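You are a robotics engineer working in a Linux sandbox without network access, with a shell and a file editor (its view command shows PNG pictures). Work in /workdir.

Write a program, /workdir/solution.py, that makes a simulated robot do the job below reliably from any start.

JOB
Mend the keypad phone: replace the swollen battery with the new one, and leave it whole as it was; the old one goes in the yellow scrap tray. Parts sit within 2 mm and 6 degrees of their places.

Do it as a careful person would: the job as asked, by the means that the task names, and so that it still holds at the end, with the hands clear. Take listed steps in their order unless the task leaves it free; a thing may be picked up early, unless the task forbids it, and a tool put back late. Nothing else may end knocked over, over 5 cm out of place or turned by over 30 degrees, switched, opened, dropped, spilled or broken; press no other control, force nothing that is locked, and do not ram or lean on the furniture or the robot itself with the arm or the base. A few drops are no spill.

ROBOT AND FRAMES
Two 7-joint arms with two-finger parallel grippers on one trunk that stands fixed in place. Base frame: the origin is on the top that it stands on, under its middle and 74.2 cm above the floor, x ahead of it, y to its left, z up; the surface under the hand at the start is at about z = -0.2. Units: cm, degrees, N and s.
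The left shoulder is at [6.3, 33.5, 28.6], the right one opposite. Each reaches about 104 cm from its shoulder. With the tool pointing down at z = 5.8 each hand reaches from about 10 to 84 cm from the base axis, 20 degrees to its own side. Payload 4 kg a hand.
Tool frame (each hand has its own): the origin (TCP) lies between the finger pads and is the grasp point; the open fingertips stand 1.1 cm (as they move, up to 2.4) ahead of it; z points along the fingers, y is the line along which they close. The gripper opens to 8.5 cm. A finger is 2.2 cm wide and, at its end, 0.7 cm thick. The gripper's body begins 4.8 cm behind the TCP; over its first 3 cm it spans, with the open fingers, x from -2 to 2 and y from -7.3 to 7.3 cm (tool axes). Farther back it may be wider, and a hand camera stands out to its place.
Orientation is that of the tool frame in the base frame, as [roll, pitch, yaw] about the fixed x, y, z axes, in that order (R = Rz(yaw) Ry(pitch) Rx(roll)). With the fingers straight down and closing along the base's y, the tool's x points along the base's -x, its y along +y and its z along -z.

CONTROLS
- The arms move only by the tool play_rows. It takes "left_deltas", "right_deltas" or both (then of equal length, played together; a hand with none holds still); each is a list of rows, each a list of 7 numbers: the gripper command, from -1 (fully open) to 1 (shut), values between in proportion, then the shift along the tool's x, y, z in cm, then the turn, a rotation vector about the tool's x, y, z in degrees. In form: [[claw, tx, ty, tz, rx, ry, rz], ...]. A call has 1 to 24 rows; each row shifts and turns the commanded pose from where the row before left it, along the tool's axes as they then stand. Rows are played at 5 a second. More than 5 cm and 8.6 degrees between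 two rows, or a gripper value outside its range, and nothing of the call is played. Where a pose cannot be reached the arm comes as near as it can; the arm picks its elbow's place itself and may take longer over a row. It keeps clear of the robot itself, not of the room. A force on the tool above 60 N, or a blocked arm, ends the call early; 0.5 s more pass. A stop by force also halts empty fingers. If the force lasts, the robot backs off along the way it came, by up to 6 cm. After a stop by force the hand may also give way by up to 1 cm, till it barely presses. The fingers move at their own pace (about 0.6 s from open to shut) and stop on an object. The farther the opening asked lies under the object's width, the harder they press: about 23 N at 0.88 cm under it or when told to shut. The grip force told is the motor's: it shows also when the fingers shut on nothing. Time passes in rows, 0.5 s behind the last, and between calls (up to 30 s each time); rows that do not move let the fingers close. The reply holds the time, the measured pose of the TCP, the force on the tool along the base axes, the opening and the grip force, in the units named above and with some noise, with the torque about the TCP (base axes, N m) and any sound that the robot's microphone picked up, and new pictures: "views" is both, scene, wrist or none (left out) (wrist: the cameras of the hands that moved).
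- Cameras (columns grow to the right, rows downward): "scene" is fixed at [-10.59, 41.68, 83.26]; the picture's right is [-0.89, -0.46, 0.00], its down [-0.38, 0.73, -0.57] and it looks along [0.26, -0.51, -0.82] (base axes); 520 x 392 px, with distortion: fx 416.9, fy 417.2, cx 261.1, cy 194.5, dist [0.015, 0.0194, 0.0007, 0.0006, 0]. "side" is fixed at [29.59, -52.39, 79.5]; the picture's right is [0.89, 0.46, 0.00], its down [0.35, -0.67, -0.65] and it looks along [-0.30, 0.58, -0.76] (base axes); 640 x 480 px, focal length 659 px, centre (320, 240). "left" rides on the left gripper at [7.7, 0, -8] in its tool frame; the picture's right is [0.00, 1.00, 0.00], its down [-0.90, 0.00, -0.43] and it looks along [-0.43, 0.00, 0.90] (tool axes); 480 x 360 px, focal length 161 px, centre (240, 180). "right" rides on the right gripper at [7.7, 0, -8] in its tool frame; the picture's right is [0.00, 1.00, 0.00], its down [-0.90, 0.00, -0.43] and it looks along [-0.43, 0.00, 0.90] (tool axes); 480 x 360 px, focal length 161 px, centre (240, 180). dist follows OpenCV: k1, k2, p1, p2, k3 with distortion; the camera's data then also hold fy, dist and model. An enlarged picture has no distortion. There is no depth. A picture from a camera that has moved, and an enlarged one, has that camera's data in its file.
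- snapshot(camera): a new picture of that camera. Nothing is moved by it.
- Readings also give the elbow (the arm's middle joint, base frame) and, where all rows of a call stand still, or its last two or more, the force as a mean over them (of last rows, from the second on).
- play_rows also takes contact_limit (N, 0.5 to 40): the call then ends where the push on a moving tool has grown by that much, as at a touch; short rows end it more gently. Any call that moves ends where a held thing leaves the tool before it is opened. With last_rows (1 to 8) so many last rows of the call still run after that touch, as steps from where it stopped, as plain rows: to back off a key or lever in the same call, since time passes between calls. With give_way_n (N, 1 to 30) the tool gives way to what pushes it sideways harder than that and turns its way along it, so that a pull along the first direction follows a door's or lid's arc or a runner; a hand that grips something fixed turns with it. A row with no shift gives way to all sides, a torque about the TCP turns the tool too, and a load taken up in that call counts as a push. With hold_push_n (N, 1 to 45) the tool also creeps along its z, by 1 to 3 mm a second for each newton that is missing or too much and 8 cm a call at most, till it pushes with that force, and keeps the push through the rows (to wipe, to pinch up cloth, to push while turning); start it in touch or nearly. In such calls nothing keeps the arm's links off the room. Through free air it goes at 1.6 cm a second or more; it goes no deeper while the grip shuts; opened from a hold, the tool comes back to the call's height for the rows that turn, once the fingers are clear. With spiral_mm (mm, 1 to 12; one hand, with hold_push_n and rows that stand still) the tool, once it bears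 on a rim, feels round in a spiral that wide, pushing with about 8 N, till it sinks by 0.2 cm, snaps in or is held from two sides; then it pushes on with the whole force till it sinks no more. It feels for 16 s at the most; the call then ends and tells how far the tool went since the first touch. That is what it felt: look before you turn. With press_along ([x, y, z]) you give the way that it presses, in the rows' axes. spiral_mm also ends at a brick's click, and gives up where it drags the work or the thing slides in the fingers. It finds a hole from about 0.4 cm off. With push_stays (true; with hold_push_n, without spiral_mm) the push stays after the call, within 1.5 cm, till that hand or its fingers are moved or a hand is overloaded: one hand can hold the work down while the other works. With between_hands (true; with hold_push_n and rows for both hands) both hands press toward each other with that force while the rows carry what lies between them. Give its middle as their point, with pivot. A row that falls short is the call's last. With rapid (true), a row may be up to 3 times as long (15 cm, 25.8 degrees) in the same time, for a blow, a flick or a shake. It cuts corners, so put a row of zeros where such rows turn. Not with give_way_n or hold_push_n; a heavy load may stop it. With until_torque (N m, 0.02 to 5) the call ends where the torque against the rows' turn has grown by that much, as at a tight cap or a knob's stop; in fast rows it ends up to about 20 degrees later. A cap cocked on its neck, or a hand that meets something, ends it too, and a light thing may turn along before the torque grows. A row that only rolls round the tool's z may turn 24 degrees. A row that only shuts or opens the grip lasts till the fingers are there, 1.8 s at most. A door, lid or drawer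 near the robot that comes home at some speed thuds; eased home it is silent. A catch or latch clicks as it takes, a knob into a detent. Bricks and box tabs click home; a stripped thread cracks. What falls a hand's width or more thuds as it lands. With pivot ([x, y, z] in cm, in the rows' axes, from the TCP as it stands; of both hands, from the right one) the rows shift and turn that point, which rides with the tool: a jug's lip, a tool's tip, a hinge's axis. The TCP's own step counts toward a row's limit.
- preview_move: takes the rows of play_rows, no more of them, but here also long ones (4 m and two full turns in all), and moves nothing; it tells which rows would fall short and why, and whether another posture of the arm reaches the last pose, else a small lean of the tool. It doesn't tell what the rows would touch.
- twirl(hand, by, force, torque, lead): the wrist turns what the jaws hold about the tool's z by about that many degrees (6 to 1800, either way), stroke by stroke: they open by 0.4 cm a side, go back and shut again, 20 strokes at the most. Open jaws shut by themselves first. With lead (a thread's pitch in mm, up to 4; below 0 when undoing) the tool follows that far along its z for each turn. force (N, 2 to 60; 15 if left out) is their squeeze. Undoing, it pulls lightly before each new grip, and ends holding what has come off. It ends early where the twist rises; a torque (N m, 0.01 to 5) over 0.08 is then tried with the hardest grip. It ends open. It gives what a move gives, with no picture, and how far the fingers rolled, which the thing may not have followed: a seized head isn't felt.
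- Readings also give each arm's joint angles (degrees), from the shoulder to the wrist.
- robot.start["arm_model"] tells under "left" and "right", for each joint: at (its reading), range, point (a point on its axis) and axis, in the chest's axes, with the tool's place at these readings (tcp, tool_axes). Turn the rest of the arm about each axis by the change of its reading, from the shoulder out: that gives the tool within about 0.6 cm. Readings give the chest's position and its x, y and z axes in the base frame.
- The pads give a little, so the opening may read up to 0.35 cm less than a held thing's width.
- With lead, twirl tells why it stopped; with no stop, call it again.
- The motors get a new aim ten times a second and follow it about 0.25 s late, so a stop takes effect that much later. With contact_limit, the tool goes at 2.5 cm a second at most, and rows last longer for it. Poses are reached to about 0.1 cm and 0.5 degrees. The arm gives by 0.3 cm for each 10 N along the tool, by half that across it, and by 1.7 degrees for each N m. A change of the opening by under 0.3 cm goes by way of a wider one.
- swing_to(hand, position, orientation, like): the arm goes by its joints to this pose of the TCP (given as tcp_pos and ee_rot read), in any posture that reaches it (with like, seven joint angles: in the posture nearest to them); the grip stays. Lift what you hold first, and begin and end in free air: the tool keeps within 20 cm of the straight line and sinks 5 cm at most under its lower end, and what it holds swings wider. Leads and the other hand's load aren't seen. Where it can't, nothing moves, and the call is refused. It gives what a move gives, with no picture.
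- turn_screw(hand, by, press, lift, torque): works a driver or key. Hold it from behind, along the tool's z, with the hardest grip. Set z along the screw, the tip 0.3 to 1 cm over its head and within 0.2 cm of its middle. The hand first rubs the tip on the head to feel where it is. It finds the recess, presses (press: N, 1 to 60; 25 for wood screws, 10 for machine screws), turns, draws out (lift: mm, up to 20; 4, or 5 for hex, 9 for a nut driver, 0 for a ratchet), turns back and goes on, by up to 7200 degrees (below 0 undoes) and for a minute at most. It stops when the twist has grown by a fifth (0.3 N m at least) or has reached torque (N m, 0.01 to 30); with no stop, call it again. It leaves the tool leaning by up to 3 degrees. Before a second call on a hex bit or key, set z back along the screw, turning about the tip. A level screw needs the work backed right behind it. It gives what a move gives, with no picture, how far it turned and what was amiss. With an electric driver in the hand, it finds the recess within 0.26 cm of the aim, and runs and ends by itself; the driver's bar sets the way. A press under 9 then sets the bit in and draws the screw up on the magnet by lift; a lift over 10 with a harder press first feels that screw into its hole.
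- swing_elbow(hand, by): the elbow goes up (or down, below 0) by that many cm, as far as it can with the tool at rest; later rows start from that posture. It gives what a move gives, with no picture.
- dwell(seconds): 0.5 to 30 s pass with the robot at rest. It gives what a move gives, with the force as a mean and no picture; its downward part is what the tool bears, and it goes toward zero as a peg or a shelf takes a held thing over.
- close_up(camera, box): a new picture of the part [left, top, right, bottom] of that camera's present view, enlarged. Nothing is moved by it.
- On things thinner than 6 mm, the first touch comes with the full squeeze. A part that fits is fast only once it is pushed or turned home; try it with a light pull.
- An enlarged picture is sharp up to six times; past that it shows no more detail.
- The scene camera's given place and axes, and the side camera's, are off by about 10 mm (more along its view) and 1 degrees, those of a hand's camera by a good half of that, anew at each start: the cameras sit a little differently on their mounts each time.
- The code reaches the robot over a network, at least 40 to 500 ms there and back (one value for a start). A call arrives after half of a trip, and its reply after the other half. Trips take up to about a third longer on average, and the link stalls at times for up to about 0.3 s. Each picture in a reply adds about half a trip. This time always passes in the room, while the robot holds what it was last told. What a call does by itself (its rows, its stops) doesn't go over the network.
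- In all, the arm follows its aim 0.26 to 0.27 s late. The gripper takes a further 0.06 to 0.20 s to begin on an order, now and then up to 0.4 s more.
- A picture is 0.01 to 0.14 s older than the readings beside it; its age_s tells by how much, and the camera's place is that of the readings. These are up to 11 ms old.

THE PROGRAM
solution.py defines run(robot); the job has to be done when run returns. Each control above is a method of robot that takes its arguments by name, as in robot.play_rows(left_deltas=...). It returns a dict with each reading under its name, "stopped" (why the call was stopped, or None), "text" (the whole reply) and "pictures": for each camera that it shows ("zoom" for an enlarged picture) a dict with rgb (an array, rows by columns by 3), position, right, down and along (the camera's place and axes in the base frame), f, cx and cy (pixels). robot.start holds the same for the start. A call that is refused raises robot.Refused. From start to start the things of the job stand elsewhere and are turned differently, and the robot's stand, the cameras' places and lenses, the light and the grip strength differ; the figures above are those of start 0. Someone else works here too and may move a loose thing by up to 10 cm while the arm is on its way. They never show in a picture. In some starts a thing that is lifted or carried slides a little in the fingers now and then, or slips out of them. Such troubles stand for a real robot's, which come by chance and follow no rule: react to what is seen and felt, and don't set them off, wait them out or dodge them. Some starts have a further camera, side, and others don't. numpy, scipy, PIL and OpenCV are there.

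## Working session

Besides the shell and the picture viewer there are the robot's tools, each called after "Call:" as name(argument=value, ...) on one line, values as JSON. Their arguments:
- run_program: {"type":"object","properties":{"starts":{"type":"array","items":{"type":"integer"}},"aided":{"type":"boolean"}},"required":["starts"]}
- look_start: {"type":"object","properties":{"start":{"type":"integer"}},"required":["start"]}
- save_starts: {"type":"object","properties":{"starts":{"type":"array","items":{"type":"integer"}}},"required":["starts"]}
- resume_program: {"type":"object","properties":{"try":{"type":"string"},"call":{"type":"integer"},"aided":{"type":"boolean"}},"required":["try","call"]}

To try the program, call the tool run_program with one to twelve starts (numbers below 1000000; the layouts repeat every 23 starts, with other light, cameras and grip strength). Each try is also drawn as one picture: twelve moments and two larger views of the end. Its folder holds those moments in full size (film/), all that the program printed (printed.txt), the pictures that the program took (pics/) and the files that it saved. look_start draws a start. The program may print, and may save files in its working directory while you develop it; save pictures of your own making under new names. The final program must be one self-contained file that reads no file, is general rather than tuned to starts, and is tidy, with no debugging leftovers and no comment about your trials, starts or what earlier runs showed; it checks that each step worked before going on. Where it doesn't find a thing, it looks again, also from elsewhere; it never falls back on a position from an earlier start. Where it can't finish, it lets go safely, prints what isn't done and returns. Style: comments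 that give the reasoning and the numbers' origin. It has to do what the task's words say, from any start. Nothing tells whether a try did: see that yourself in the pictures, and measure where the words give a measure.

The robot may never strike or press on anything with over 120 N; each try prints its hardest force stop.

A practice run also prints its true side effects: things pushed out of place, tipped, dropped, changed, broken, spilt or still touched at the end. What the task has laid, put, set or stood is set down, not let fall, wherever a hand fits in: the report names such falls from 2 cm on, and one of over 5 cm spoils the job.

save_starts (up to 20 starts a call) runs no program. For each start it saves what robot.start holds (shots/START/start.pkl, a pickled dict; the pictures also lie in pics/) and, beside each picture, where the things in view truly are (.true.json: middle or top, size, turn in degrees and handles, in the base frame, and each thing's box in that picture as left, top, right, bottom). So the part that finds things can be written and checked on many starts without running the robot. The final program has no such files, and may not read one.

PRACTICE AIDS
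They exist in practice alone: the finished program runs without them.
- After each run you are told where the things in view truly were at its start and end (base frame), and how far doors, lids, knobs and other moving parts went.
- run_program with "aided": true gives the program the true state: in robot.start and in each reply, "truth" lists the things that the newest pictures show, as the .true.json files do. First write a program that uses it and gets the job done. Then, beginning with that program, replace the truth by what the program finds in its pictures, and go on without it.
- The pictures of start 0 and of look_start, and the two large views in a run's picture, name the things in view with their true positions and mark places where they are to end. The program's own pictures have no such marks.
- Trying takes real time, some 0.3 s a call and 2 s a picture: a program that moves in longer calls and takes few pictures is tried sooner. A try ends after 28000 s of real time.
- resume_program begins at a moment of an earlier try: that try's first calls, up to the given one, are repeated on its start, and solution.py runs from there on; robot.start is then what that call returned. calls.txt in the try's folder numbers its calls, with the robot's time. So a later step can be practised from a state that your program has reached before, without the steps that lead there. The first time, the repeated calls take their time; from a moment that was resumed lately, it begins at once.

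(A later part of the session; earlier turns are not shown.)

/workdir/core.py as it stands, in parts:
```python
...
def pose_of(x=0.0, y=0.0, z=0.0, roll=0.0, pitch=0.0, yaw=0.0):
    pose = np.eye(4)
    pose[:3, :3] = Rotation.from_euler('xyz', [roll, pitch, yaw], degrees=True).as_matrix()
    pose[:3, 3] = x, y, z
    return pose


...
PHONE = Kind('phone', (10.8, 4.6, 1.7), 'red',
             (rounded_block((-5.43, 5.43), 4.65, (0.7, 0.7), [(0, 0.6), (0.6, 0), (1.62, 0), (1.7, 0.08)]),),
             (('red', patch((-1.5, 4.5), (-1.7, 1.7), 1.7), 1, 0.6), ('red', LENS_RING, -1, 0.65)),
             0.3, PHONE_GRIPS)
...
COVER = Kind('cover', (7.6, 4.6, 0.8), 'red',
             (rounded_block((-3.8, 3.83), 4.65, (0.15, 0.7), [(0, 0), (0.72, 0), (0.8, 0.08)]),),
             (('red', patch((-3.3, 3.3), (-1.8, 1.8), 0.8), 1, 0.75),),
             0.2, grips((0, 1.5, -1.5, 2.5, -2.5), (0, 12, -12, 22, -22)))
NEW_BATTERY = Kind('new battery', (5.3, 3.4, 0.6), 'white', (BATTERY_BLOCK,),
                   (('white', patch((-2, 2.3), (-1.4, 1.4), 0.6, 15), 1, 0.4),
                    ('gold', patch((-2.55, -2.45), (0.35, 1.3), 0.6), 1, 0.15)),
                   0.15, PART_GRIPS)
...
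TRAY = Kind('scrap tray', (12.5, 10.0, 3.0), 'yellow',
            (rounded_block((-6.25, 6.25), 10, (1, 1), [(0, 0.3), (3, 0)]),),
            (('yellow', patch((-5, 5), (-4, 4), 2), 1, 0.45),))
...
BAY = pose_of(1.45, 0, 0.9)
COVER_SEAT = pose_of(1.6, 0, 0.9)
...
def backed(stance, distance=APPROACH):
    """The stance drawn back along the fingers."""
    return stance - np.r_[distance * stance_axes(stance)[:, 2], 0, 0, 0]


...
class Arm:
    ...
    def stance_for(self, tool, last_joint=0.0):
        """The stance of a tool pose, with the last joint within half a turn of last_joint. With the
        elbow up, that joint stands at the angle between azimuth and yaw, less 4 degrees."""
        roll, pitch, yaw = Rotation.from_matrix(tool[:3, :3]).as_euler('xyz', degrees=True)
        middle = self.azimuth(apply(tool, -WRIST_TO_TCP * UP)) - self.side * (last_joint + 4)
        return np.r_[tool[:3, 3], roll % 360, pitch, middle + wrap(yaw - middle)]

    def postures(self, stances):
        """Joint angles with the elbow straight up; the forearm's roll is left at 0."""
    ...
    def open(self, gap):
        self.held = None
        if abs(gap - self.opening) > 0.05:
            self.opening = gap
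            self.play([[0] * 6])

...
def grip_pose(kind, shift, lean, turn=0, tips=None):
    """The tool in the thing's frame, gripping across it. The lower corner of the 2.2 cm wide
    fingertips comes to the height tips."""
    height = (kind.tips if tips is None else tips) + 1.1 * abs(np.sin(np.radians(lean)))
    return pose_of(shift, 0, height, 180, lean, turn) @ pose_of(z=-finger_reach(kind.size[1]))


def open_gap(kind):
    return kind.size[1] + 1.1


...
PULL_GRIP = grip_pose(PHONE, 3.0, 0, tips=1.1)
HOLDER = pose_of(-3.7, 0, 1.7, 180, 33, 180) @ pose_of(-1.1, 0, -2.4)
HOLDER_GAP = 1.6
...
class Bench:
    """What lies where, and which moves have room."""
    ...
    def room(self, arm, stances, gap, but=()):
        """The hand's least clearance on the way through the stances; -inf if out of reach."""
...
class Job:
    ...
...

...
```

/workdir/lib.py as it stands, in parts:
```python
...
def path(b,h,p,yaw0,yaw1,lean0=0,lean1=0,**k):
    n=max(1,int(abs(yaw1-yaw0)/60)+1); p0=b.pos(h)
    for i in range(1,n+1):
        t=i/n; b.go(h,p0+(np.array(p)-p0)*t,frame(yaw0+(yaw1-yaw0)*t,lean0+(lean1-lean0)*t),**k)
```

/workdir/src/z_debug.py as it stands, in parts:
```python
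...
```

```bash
    def suits(self, pose, wanted):
        """Whether the hands have room for all the work on a phone at this pose."""
        bench, left, right = self.bench, self.left, self.right
        parts = [self.phone, *bench.beneath(pose @ BAY)]
        holder = left.stance_for(pose @ HOLDER)
        needs = [(right, COVER, pose @ COVER_SEAT @ grip_pose(COVER, 0, 0)), (right, PHONE, pose @ PULL_GRIP),
                 (left, NEW_BATTERY, pose @ BAY @ grip_pose(NEW_BATTERY, 0, 0))]
        for arm, kind, tool in needs:
            stance = arm.stance_for(tool)
            if bench.room(arm, [backed(stance), stance], open_gap(kind), parts) < wanted:
                return False
        return self.phone is OPEN_PHONE or bench.room(left, [*self.holder_way(holder), holder], HOLDER_GAP, parts) > wanted

    def move_phone(self, goals):
        move = self.take(self.phone, lambda: self.bench.plan(self.phone, goals(), [self.left, self.right]))
        if self.home is None:
            self.home = self.bench.lies[self.phone]
        self.set_down(self.carry(move.goal))
        self.find(self.phone)

    def present_phone(self):
        """Brings the phone to a place that suits the hands, unless it lies at one."""
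        def places():
            free = [place for place in WORK_PLACES if self.bench.is_free(self.phone, place, 1.0)]
            roomy = itertools.islice((place for place in free if self.suits(place, ROOMY)), 2)
            return list(roomy) or [place for place in free if self.suits(place, 2 * TIGHT)]
        for _ in range(3):
            if self.suits(self.bench.lies[self.phone], TIGHT):
                return
            self.move_phone(places)
        raise Setback('the phone does not stay at the work place')

    # ------------------------------------------------------------ the steps

    def look_round(self):
        for arm in (self.right, self.left):
            if arm is not self.arm:
                arm.swing(mirrored(PARK, arm))
        self.call_in(self.left)
        self.survey(PHONE, TRAY, NEW_BATTERY)
        self.bench.mat = find_mat(self.arm.look())
        # The new battery waits on a small stand, on a pad that juts out by 2 cm all round.
        pose = self.bench.lies[NEW_BATTERY]
        stand = Kind('stand', (9.3, 7.4, max(pose[2, 3], 0.3)))
        self.bench.lies[stand] = pose_of(*pose[:2, 3], yaw=heading(pose))

    @staticmethod
    def holder_way(holder):
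        """The left hand comes in from high beyond the lens, so that it never nears the right."""
        near = raised(backed(holder, 2.5), 1.0)
        return [raised(backed(holder, 6), 10) + [0, 10, 0, 0, 0, 0], raised(backed(holder, 6), 2), near]

    def phone_hangs_on(self, pose):
        """Whether the phone has come up with the cover; pose is where it would then be."""
        view = self.arm.look(PHONE, pose, margin=1.5)
        pose, match = fit(PHONE, pose, [view], (0.2, 0.2, 0.1, 1, 1, 1), reach=0.4)
        return match > 0.5 and view.shows(PHONE, pose) > 0

    def pull_cover(self):
        """Grips the cover, holds the body down with the other hand and pulls till the catch gives."""
        left, right, bench = self.left, self.right, self.bench
        self.present_phone()
        self.call_in(right)
        self.survey(PHONE, TRAY)
        self.take(PHONE, lambda: Move(right, PULL_GRIP, None) if self.suits(bench.lies[PHONE], TIGHT) else None)
        phone = bench.lies[PHONE]
        holder = left.stance_for(phone @ HOLDER)
        way = self.holder_way(holder)
        left.open(HOLDER_GAP)
        left.swing(way[0])
        try:
            if left.follow([*way[1:], raised(holder, 0.8)], step=0.8, touch=10):
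                raise Setback('the left hand met something on its way in')
            if abs(left.lower(holder, force=3)) > 0.4:
                raise Setback("the left hand did not find the phone's top")
            left.nudge(-0.1 * UP)
            self.link.heard = ''
            # The catch gives at about 6 N, within 0.5 cm.
            for _ in range(6):
                right.nudge(0.2 * UP)
                if 'pop' in self.link.heard or right.reading('force')[2] < -25:
                    break
        finally:
            left.follow([raised(backed(left.stance, 1.0), 0.3), *way[::-1]], step=1.5)
            left.swing(mirrored(PARK, left))
        right.follow([raised(right.stance_for(phone @ right.grip, right.reading('joint angles')[6]), 1.2)], step=0.3)
        if self.phone_hangs_on(right.tool @ np.linalg.inv(right.grip)):
            raise Setback('the cover did not come off')
        self.phone, bench.lies[OPEN_PHONE] = OPEN_PHONE, bench.lies.pop(PHONE)
        right.held, right.grip = COVER, np.linalg.inv(COVER_SEAT) @ right.grip

    def lay_aside(self):
        """Sets the held part down on the nearest free place that leaves the fingers room."""
        arm, kind, bench = self.arm, self.arm.held, self.bench
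        here = arm.tool @ np.linalg.inv(arm.grip)
        for place in bench.free_places(kind, here, 2.2, (0, -30, 30, -60, 60, -90, 90)):
            if (bench.room_to_grip(arm, kind, place, grip_pose(kind, 0, 0, heading(arm.grip))) > ROOMY
                    and bench.can_carry(arm, kind, arm.grip, arm.stance, place, ROOMY)):
                self.set_down(self.carry(place))
                return self.find(kind)
        raise Setback(f'there is no free place for the {kind.name}')

    def take_cover_off(self):
        if self.phone is PHONE:
            self.pull_cover()
            self.lay_aside()

    def find_in_bay(self, kind):
        """A seated battery's pose follows from the phone's, which is seen more exactly."""
        seat = self.find(OPEN_PHONE) @ BAY
        if self.is_seated(self.see(kind, seat), seat):
            self.bench.lies[kind] = seat
            return seat
        self.bench.lies.setdefault(kind, seat)
        return self.find(kind)

    @staticmethod
    def is_seated(pose, seat):
        return pose is not None and apart(pose, seat)[0] < 0.35 and apart(pose, seat)[1] < 4 and tilt(pose) < 6

    def is_scrapped(self):
        there = np.linalg.inv(self.bench.lies[TRAY]) @ self.bench.lies[OLD_BATTERY]
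        return (abs(apply(there, OLD_BATTERY.footprint())[:, :2]) < TRAY.box[1][:2]).all()

    def scrap_old_battery(self):
        bench = self.bench

        def places():
            tray, turn = bench.lies[TRAY], heading(bench.lies[OLD_BATTERY])
            return [pose_of(*apply(tray, [x, y, 0])[:2], TRAY_FLOOR, yaw=turn + change)
                    for x, y in ((0, 0), (1.5, 0), (-1.5, 0), (0, 1), (0, -1))
                    for change in (-30, 0, -60, 30, -90, 60, 90, -120, 120)]
        self.survey(TRAY)
        self.find_in_bay(OLD_BATTERY)
        if not self.is_scrapped():
            self.take(OLD_BATTERY, lambda: bench.plan(OLD_BATTERY, places(), [self.right, self.left], [(0, 0)]),
                      self.find_in_bay)
            arm = self.arm
            for _ in range(3):
                tray = bench.lies[TRAY]
                place = next((place for place in places()
                              if bench.can_carry(arm, OLD_BATTERY, arm.grip, arm.stance, place, TIGHT)), None)
                if place is None:
                    raise Setback('the tray is out of reach')
                stance = self.carry(place)
                if self.see(TRAY, tray) is None and self.search(TRAY) is None:
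                    raise Setback('the tray is no longer there')
                if apart(bench.lies[TRAY], tray)[0] < 1:
                    break
            self.set_down(stance)
            self.find(OLD_BATTERY)
            self.find(TRAY)
            if not self.is_scrapped():
                raise Setback('the swollen battery is not in the tray')

    def line_up(self, seat):
        """Holds the part over its seat in the phone. One close-up shows both how the part sits in
        the fingers and where the phone lies. Returns the stance that seats it."""
        arm, kind, bench = self.arm, self.arm.held, self.bench
        for _ in range(4):
            stance = self.carry(bench.lies[OPEN_PHONE] @ seat)
            view = arm.look(OPEN_PHONE, bench.lies[OPEN_PHONE], margin=1.5)
            part, match = fit(kind, arm.tool @ np.linalg.inv(arm.grip), [view], GRIPPED, reach=1.0)
            if match < 0.5:
                raise Setback(f'the {kind.name} is not clearly seen in the fingers')
            arm.grip = np.linalg.inv(part) @ arm.tool
            view.hide(kind, part)
            phone, match = fit(OPEN_PHONE, bench.lies[OPEN_PHONE], [view], LEVEL, reach=0.6)
            if match < 0.5:
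                raise Setback('the phone is not where it was')
            bench.lies[OPEN_PHONE] = phone
            seated = arm.stance_for(phone @ seat @ arm.grip)
            if abs(seated - stance)[:2].max() < 0.4 and abs(seated - stance)[3:].max() < 3:
                return seated
        raise Setback(f'the {kind.name} does not keep still in the fingers')

    def press_home(self, stance):
        """Lowers the part and presses it with some 10 N, which lets the chamfers draw it in.
        Returns how far it stands proud: on the rim that is 0.35 cm or more."""
        if self.arm.lower(stance) < -0.45:
            raise Setback('there is no seat under the part')
        self.arm.nudge(-0.35 * UP)
        return self.arm.stance[2] - stance[2]

    def fetch(self, kind, seat, arms):
        self.present_phone()
        self.take(kind, lambda: self.bench.plan(kind, [self.bench.lies[OPEN_PHONE] @ seat], arms, [(0, 0)]))

    def insert_new_battery(self):
        self.call_in(self.left)
        self.survey(OPEN_PHONE, NEW_BATTERY)
        if not self.is_seated(self.bench.lies[NEW_BATTERY], self.bench.lies[OPEN_PHONE] @ BAY):
            self.fetch(NEW_BATTERY, BAY, [self.left, self.right])
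            for _ in range(4):
                if self.press_home(self.line_up(BAY)) < 0.2:
                    break
            else:
                raise Setback('the new battery stays on the rim of the bay')
            self.arm.nudge(0.25 * UP)
            self.release()
            seat = self.find(OPEN_PHONE) @ BAY
            if not self.is_seated(self.find(NEW_BATTERY), seat):
                raise Setback('the new battery does not lie in the bay')
        del self.bench.lies[NEW_BATTERY]

    def put_cover_on(self):
        self.call_in(self.right)
        self.survey(OPEN_PHONE, COVER)
        self.fetch(COVER, COVER_SEAT, [self.right, self.left])
        arm, bench = self.arm, self.bench
        for _ in range(5):
            # Short of its seat the cover rides on the rim; beyond it, it sinks and can be slid home.
            stance = self.line_up(COVER_SEAT @ pose_of(0.08))
            self.link.heard = ''
            if self.press_home(stance) < 0.2 or 'snap' in self.link.heard:
                if 'snap' not in self.link.heard:
                    arm.nudge(0.25 * UP - 0.4 * bench.lies[OPEN_PHONE][:3, 0])
                    arm.nudge(-0.25 * UP)
                down, grip = arm.stance, COVER_SEAT @ arm.grip
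                arm.nudge(1.2 * UP)
                if self.phone_hangs_on(arm.tool @ np.linalg.inv(grip)):
                    self.phone, bench.lies[PHONE] = PHONE, bench.lies.pop(OPEN_PHONE)
                    del bench.lies[COVER]
                    arm.held, arm.grip = PHONE, grip
                    self.set_down(down)
                    return self.find(PHONE)
        raise Setback('the cover does not click')

    def put_phone_back(self):
        if self.home is None:
            return
        self.call_in(self.left)
        self.survey(PHONE, TRAY)
        self.move_phone(lambda: [self.home])
        if apart(self.bench.lies[PHONE], self.home)[0] > 1.5:
            raise Setback('the phone is not back at its place')


def run(robot):
    job = Job(robot)
    steps = [('find the things', job.look_round),
             ('take the cover off', job.take_cover_off),
             ('put the swollen battery in the tray', job.scrap_old_battery),
             ('put the new battery in', job.insert_new_battery),
             ('put the cover on', job.put_cover_on),
             ('put the phone back', job.put_phone_back),
             ('clear the hands away', job.park)]
    for index, (name, step) in enumerate(steps):
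        try:
            job.persist(step)
        except GiveUp as why:
            print(f'Giving up ({why}). Not done:', '; '.join(name for name, _ in steps[index:]))
            try:
                job.let_go()
                job.park()
            except Setback as setback:
                print(setback)
            return
        print('done:', name)
E
python3 - <<'E'
s=open('/workdir/src/a_head.py').read()
s=s.replace("import itertools\n","import functools\nimport itertools\n")
s=s.replace('''# ---------------------------------------------------------------- geometry
''','''class Dropped(Setback):
    def __init__(self, kind, pose):
        super().__init__(f'the {kind.name} slipped out of the fingers')
        self.kind, self.pose = kind, pose


# ---------------------------------------------------------------- geometry
''')
open('/workdir/src/a_head.py','w').write(s)
s=open('/workdir/src/b_vision.py').read()
s=s.replace('''        self.given = np.eye(4)
        self.given[:3] = np.column_stack([picture[key] for key in ('right', 'down', 'along', 'position')])
''','''        self.given = camera_pose(picture)
''')
s=s.replace('''class View:''','''def camera_pose(picture):
    return np.vstack([np.column_stack([picture[key] for key in ('right', 'down', 'along', 'position')]), [0, 0, 0, 1]])


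class View:''')
open('/workdir/src/b_vision.py','w').write(s)
E
cat > src/z_debug.py <<'E'


# ================= development logging only =================
import pickle, time as _time, traceback, sys
np.set_printoptions(precision=2, suppress=True, linewidth=200)
_LOG = open('log.txt', 'w'); _SHOTS = []; _T = {}
def log(*a):
    print(*a, file=_LOG, flush=True)
def _p(pose):
    return 'None' if pose is None else '(%.2f %.2f %.2f | %.1f %.1f %.1f)' % (*pose[:3, 3], *Rotation.from_matrix(pose[:3, :3]).as_euler('xyz', degrees=True))
_NAMES = {'phone': 'red keypad phone', 'open phone': 'red keypad phone', 'cover': 'battery cover', 'scrap tray': 'yellow scrap tray'}
def _truth(kind):
    t = _T.get('truth', {}).get(_NAMES.get(kind.name, kind.name))
    return '' if t is None else 'TRUE (%.1f %.1f %.1f | tilt %s yaw %s)' % (*t['centre'][:2], t['foot_top_z'][0], t['tilt'], t['yaw'])
_call = Link.call
def call(self, control, **k):
    r = _call(self, control, **k); _T['n'] = _T.get('n', 0) + 1
    if 'truth' in r and r.get('pictures'): _T['truth'] = {t['name']: t for t in r['truth']}
    if control == 'close_up': _T['pic'] = r['pictures']['zoom']; return r
    h = k.get('hand') or ('left' if 'left_deltas' in k else 'right')
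    extra = [l for l in r['text'].split('\n') if not l.startswith(('time', 'left_', 'right_', 'chest', 'left joints', 'right joints', 'stops so', 'stopped in'))]
    log('  %d %.0fs %s %s' % (_T['n'], r['time'], h[0], control[:5]), *r[h + '_tcp_pos'], '|', *r[h + '_ee_rot'], '|F', r[h + '_force'][2], '|g', r[h + '_finger_gap'], r[h + '_finger_force'], '|J', *[int(v) for v in r[h + '_joint angles']], '|ex', int(r[h + '_elbow'][0]),
        (r['stopped'] or '').replace('the force on the tool changed by as much as was asked', 'touch').split('; the comm')[0][:150], *extra)
    _T['ex'] = max(_T.get('ex', 0), r[h + '_elbow'][0])
    return r
Link.call = call
_look = Arm.look
def look(self, kind=None, pose=None, **k):
    v = _look(self, kind, pose, **k)
    pic = dict(_T['pic']); pic['rgb'] = cv2.imencode('.png', pic['rgb'])[1]
    _SHOTS.append(dict(pic=pic, tool=v.tool, gap=v.gap, mount=self.mount, arm=self.name, kind=kind and kind.name, pose=pose, held=self.held and self.held.name, grip=self.grip, truth=_T.get('truth'), call=_T['n'], fits=[]))
    log('  %d LOOK #%d' % (_T['n'], len(_SHOTS) - 1), kind and kind.name)
    return v
Arm.look = look
_recognise = recognise
def recognise(kind, guess, view):
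    _T['quiet'] = True; pose = _recognise(kind, guess, view); _T['quiet'] = False
    log('    SEE', kind.name, _p(pose), _truth(kind), '' if pose is None else 'match %.2f signs %s' % (_fit(kind, pose, [view], (1e-3,) * 6, .2)[1], np.array([view.share(c, pose, s) for c, s, _, _ in kind.signs])))
    _SHOTS[-1]['fits'].append((kind.name, pose))
    return pose
_fit = fit
def fit(kind, guess, views, spread, reach=0.8):
    pose, match = _fit(kind, guess, views, spread, reach)
    if not _T.get('quiet'):
        log('    FIT', kind.name, _p(pose), 'from', _p(guess), _truth(kind), 'match %.2f' % match, 'shows %.2f' % views[0].shows(kind, pose)); _SHOTS[-1]['fits'].append((kind.name, pose))
    return pose, match
_calibrate = calibrate
def calibrate(kind, views, poses):
    m, p, mis = _calibrate(kind, views, poses); log('    CAL', _p(m), _p(p), _truth(kind), 'misfit %.3f' % mis); return m, p, mis
def _wrap(cls, name, show=lambda r: r):
    f = getattr(cls, name)
    def g(self, *a, **k):
        t = _time.process_time(); r = f(self, *a, **k); log('   ', name.upper(), show(r), '%.1fs' % (_time.process_time() - t)); return r
    setattr(cls, name, g)
_wrap(Bench, 'plan', lambda m: m and (m.arm.name, _p(m.grip), _p(m.goal)))
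_wrap(Arm, 'lower'); _wrap(Job, 'press_home'); _wrap(Job, 'phone_hangs_on')
_print = print
def print(*a, **k):
    if 'file' in k: return _print(*a, **k)
    log('##', *a)
    if not str(a[0]).startswith('done'): _print(_T.get('n'), *a)
_run = run
def run(robot):
    t = _time.process_time()
    try: _run(robot)
    except Exception: _print(traceback.format_exc()[-700:]); log(traceback.format_exc())
    _print('cpu %.0f looks %d elbow %.0f' % (_time.process_time() - t, len(_SHOTS), _T['ex']))
    pickle.dump(_SHOTS, open('shots.pkl', 'wb'))
E
cat > make.sh <<'E'
#!/bin/bash
cd /workdir; cat src/a_head.py src/a_kinds.py src/b_vision.py src/c_arm.py src/d_plan.py src/e_job.py > core.py
if [ "$1" = final ]; then cp core.py solution.py; else cat core.py src/z_debug.py > solution.py; fi
python3 -c "import core" && wc -l core.py
E
chmod +x make.sh; ./make.sh
cat > /tmp/p.py <<'E'
import sys,json,time; sys.path.insert(0,'/workdir')
from core import *
import core,pickle
np.set_printoptions(precision=1,suppress=True,linewidth=200)
class R: pass
for s in range(23):
    R.start=pickle.load(open(f'/workdir/shots/{s}/start.pkl','rb')); job=Job(R); T={}
    for c in('scene','side','left','right'):
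        t=json.load(open(f'/workdir/shots/{s}/pics/000_{c}.true.json')); t=t if isinstance(t,list) else t.get('things',t)
        for x in t: T[x['name']]=x
    b=job.bench=Bench((-2.5,-27.3,22.7,28)); ph=T['red keypad phone']; tr=T['scrap']
    b.lies={PHONE:pose_of(*ph['centre'][:2],yaw=ph['yaw']),TRAY:pose_of(*tr['top'][:2],yaw=tr['yaw']),NEW_BATTERY:pose_of(12.5,-17,1.2,yaw=-90),Kind('stand',(9.3,7.4,1.2)):pose_of(12.5,-17,yaw=-90)}
    t0=time.time(); free=[p for p in WORK_PLACES if b.is_free(PHONE,p,1.0)]; good=list(itertools.islice((p for p in free if job.suits(p,ROOMY)),2))
    home=b.lies[PHONE]; m=b.plan(PHONE,good,[job.left,job.right]); 
    def d(m): return m and (m.arm.name[0],m.grip[:3,3],Rotation.from_matrix(m.grip[:3,:3]).as_euler('xyz',degrees=True)[1:],m.goal[:2,3],round(heading(m.goal)))
    print(s,home[:2,3],ph['yaw'],job.suits(home,TIGHT),len(good),*(d(m) or [None]),'%.1fs'%(time.time()-t0),end=' ')
    if m is None: print(); continue
    b.lies[PHONE]=m.goal; m2=b.plan(PHONE,[home],[job.left,job.right]); print('back',m2 and m2.arm.name[0],end=' ')
    b.lies[OPEN_PHONE]=b.lies.pop(PHONE); here=m.goal@COVER_SEAT; grip=np.linalg.inv(COVER_SEAT)@PULL_GRIP; arm=job.right; t0=time.time()
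    for place in b.free_places(COVER,here,2.2,(0,-30,30,-60,60,-90,90)):
        if b.room_to_grip(arm,COVER,place,grip_pose(COVER,0,0,heading(grip)))>ROOMY and b.can_carry(arm,COVER,grip,arm.stance_for(here@grip),place,ROOMY):
            print('cover',place[:2,3],round(heading(place)),'%.1fs'%(time.time()-t0)); break
    else: print('NO COVER PLACE')
E
python3 /tmp/p.py
```

```text
1230 core.py
0 [12.1 -2.3] -110.0 False 1 l [5.3 0.  2.7] [32.  0.] [17.  -4.3] -114 1.3s back l cover [16.5  8.7] -114 1.6s
1 [13.4  0.2] -90.0 False 1 l [5.  0.  2.7] [22.  0.] [17.  -4.3] -114 1.1s back l cover [18.5  6.7] -174 2.0s
2 [17.2 -2.8] -110.0 False 1 l [0.  0.  2.5] [0. 0.] [17.  -4.3] -114 0.6s back l cover [ 2.5 15.7] -114 4.0s
3 [17.3  2.4] -125.0 False 1 l [0.  0.  2.5] [0. 0.] [17.  -4.3] -114 0.6s back l cover [16.5  8.7] -114 1.8s
4 [16.2  1.6] -69.0 False 1 l [2.  0.  2.5] [0. 0.] [17.  -4.3] -114 0.6s back l cover [16.5  8.7] -114 1.6s
5 [ 9.9 -0.4] -93.0 False 1 l [5.3 0.  2.7] [32.  0.] [17.  -4.3] -114 1.6s back l cover [16.5  8.7] -114 1.3s
6 [14.   6.6] -105.0 False 1 r [0.  0.  2.5] [0. 0.] [17.  -4.3] -114 0.4s back r cover [16.5  8.7] -114 1.2s
7 [10.9 -0.5] -81.0 False 1 l [4.7 0.  2.7] [12.  0.] [17.  -4.3] -114 0.7s back l cover [16.5  8.7] -114 1.2sTraceback (most recent call last):
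  File "/tmp/p.py", line 11, in <module>
    b=job.bench=Bench((-2.5,-27.3,22.7,28)); ph=T['red keypad phone']; tr=T['scrap']
                                                                          ~^^^^^^^^^
KeyError: 'scrap'
```

```bash
cd /workdir; sed -i "s/tr=T\['scrap'\]/tr=T.get('scrap') or dict(top=T['yellow scrap tray']['centre'],yaw=T['yellow scrap tray']['yaw']) if ('scrap' in T or 'yellow scrap tray' in T) else dict(top=[9.2,18.5],yaw=-116)/" /tmp/p.py; python3 /tmp/p.py | tail -15
cat > /tmp/q.py <<'E'
import sys,json,time; sys.path.insert(0,'/workdir')
from core import *
import core,pickle
np.set_printoptions(precision=1,suppress=True,linewidth=200)
class R: pass
R.start=pickle.load(open(f'/workdir/shots/0/start.pkl','rb')); job=Job(R); b=job.bench=Bench((-2.5,-27.3,22.7,28)); b.lies={TRAY:pose_of(13.3,14,yaw=-120)}
left,right=job.left,job.right
for yaw in(-110,-114,-118):
  for x,y in((17,-4.3),(16.5,-4.3),(17.5,-4.3),(17,-5.3),(16.5,-5.3),(17,-3.3)):
    pose=pose_of(x,y,yaw=yaw); out=[]
    for arm,kind,tool in [(right, COVER, pose @ COVER_SEAT @ grip_pose(COVER, 0, 0)), (right, PHONE, pose @ PULL_GRIP),(left, NEW_BATTERY, pose @ BAY @ grip_pose(NEW_BATTERY, 0, 0))]:
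        st=arm.stance_for(tool); out.append(b.room(arm,[backed(st),st],open_gap(kind)))
    h=left.stance_for(pose@HOLDER); out.append(b.room(left,[*job.holder_way(h),h],HOLDER_GAP))
    print(x,y,yaw,np.array(out),right.postures(right.stance_for(pose@PULL_GRIP)[None])[0],left.postures(h[None])[0])
E
python3 /tmp/q.py
```

```text
8 [11.8 -4.9] -97.0 False 1 l [2.  0.  2.5] [0. 0.] [17.  -4.3] -114 0.6s back l cover [16.5  8.7] -114 1.5s
9 [13.  -3.4] -127.0 False 1 l [-4.2  0.   2.5] [0. 0.] [17.  -4.3] -114 1.2s back l cover [17.5 22.7] -54 3.2s
10 [11.7 -2.5] -61.0 False 1 l [2.  0.  2.5] [0. 0.] [17.  -4.3] -114 0.5s back l NO COVER PLACE
11 [14.9 -1.2] -100.0 False 1 l [4.7 0.  2.7] [12.  0.] [17.  -4.3] -114 0.7s back l NO COVER PLACE
12 [11.1 -4.3] -106.0 False 1 l [3.7 0.  2.7] [12.  0.] [17.  -4.3] -114 0.5s back l NO COVER PLACE
13 [13.5 -1.7] -113.0 False 1 l [5.3 0.  2.7] [32.  0.] [17.  -4.3] -114 1.2s back l cover [17.5 21.7] -54 3.0s
14 [10.1 -1.5] -95.0 False 1 l [5.3 0.  2.7] [32.  0.] [17.  -4.3] -114 0.7s back l cover [16.5  8.7] -114 1.4s
15 [17.1  1.4] -84.0 False 1 l [0.  0.  2.5] [0. 0.] [17.  -4.3] -114 0.6s back l cover [18.5  6.7] -174 1.2s
16 [15.2 -5.5] -95.0 False 1 l [2.  0.  2.5] [0. 0.] [17.  -4.3] -114 0.3s back l cover [ 1.5 15.7] -114 2.7s
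17 [12.5  1.6] -96.0 False 1 l [-4.2  0.   2.5] [0. 0.] [17.  -4.3] -114 0.8s back l cover [16.5  6.7] -174 1.4s
18 [12.1  1.7] -117.0 False 1 r [-2.5 -0.   2.7] [ 12. 180.] [17.  -4.3] -114 0.8s back r cover [17.5  8.7] -114 1.2s
19 [14.2 -2.7] -111.0 False 1 l [4.7 0.  2.7] [12.  0.] [17.  -4.3] -114 0.6s back l cover [17.5 21.7] -114 2.5s
20 [15.2  4.5] -72.0 False 1 l [4.2 0.  2.5] [0. 0.] [17.  -4.3] -114 0.4s back l cover [16.5  8.7] -114 1.5s
21 [18.9  2.3] -86.0 False 1 l [-2.   0.   2.5] [0. 0.] [17.  -4.3] -114 1.2s back l cover [16.5  8.7] -114 1.5s
22 [19.2 -1.8] -90.0 False 1 None 1.5s 
17 -4.3 -110 [-inf -inf  1.6 -inf] [ 68.9  30.2   0.  137.7   0.   12.  177.1] [ 44.1  38.2   0.  143.1   0.   33.6  -1.8]
16.5 -4.3 -110 [-inf -inf  1.1 -inf] [ 69.9  30.1   0.  138.1   0.   11.8 176.1] [ 44.9  38.2   0.  143.8   0.   33.9  -0.8]
17.5 -4.3 -110 [-inf -inf  2.1 -inf] [ 68.   30.3   0.  137.4   0.   12.3 178. ] [ 43.3  38.1   0.  142.5   0.   33.3  -2.9]
17 -5.3 -110 [-inf -inf   2. -inf] [ 68.2  29.8   0.  139.4   0.   10.8 177.8] [ 45.7  38.1   0.  141.9   0.   33.   -4. ]
16.5 -5.3 -110 [-inf -inf  1.5 -inf] [ 69.2  29.8   0.  139.7   0.   10.5 176.8] [ 46.5  38.1   0.  142.5   0.   33.3  -3. ]
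17 -3.3 -110 [-inf -inf  1.3 -inf] [ 69.6  30.6   0.  136.1   0.   13.3 176.4] [ 42.4  38.2   0.  144.4   0.   34.1   0.3]
17 -4.3 -114 [1.4 1.4 1.5 1. ] [ 69.4  30.2   0.  137.7   0.   12.  172.6] [ 42.9  38.2   0.  140.7   0.   32.6  -6.1]
16.5 -4.3 -114 [0.9 0.9 1.1 1.4] [ 70.3  30.1   0.  138.    0.   11.8 171.7] [ 43.6  38.1   0.  141.3   0.   32.8  -4.9]
17.5 -4.3 -114 [1.9 1.9 1.9 0.6] [ 68.4  30.3   0.  137.4   0.   12.3 173.6] [ 42.2  38.2   0.  140.    0.   32.5  -7.2]
17 -5.3 -114 [1.8 1.8 1.9 1. ] [ 68.6  29.8   0.  139.4   0.   10.8 173.4] [ 44.4  38.2   0.  139.4   0.   32.2  -8.2]
16.5 -5.3 -114 [1.4 1.4 1.4 1.4] [ 69.6  29.8   0.  139.7   0.   10.5 172.4] [ 45.2  38.2   0.  140.1   0.   32.4  -7.1]
17 -3.3 -114 [1.  0.9 1.1 1. ] [ 70.1  30.6   0.  136.1   0.   13.3 171.9] [ 41.3  38.1   0.  141.9   0.   33.   -4. ]
17 -4.3 -118 [1.2 1.2 1.3 0.2] [ 69.8  30.2   0.  137.7   0.   12.1 168.2] [ 42.   38.3   0.  138.1   0.   32.3 -10.6]
16.5 -4.3 -118 [0.8 0.8 0.9 0.6] [ 70.8  30.2   0.  138.    0.   11.8 167.2] [ 42.7  38.2   0.  138.8   0.   32.4  -9.4]
17.5 -4.3 -118 [ 1.6  1.6  1.7 -0.2] [ 68.8  30.3   0.  137.4   0.   12.3 169.2] [ 41.4  38.3   0.  137.4   0.   32.3 -11.8]
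17 -5.3 -118 [1.7 1.6 1.8 0.2] [ 69.   29.8   0.  139.4   0.   10.8 169. ] [ 43.5  38.4   0.  136.9   0.   32.  -12.7]
16.5 -5.3 -118 [1.2 1.2 1.3 0.6] [ 70.1  29.8   0.  139.7   0.   10.5 167.9] [ 44.2  38.3   0.  137.5   0.   32.1 -11.5]
17 -3.3 -118 [0.9 0.9 1.1 0.2] [ 70.5  30.6   0.  136.    0.   13.3 167.5] [ 40.5  38.2   0.  139.3   0.   32.5  -8.5]
```

```bash
cd /workdir; ls; ls src runs | head -80; wc -l src/*; cat make.sh; ls /tmp/*.py
```

```text
build.sh
core.py
e1.py
e10.py
e11.py
e12.py
e13.py
e14.py
e15.py
e16.py
e17.py
e2.py
e3.py
e4.py
e5.py
e6.py
e7.py
e8.py
e9.py
geo.py
kin.py
lib.py
make.sh
mont.py
opt.py
pics
runs
shots
solution.py
src
start0
tri.py
runs:
003_start0
004_start1
005_start1
006_start3
007_start3
008_start3
009_start3
010_start3
011_start2
012_start2
013_start1
014_start2
015_start2
016_start2
017_start2
018_start2
019_start2
020_start2
021_start23
021_start25
021_start28
021_start29
021_start31
021_start32
021_start35
021_start37
021_start40
021_start43
021_start44
021_start45

src:
a_head.py
a_kinds.py
b_vision.py
c_arm.py
d_plan.py
e_job.py
z_debug.py
  112 src/a_head.py
   68 src/a_kinds.py
  227 src/b_vision.py
  194 src/c_arm.py
  176 src/d_plan.py
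  453 src/e_job.py
   68 src/z_debug.py
 1298 total
#!/bin/bash
cd /workdir; cat src/a_head.py src/a_kinds.py src/b_vision.py src/c_arm.py src/d_plan.py src/e_job.py > core.py
if [ "$1" = final ]; then cp core.py solution.py; else cat core.py src/z_debug.py > solution.py; fi
python3 -c "import core" && wc -l core.py
/tmp/a.py
/tmp/b.py
/tmp/c.py
/tmp/d.py
/tmp/e.py
/tmp/f.py
/tmp/g.py
/tmp/h.py
/tmp/p.py
/tmp/q.py
/tmp/r.py
```

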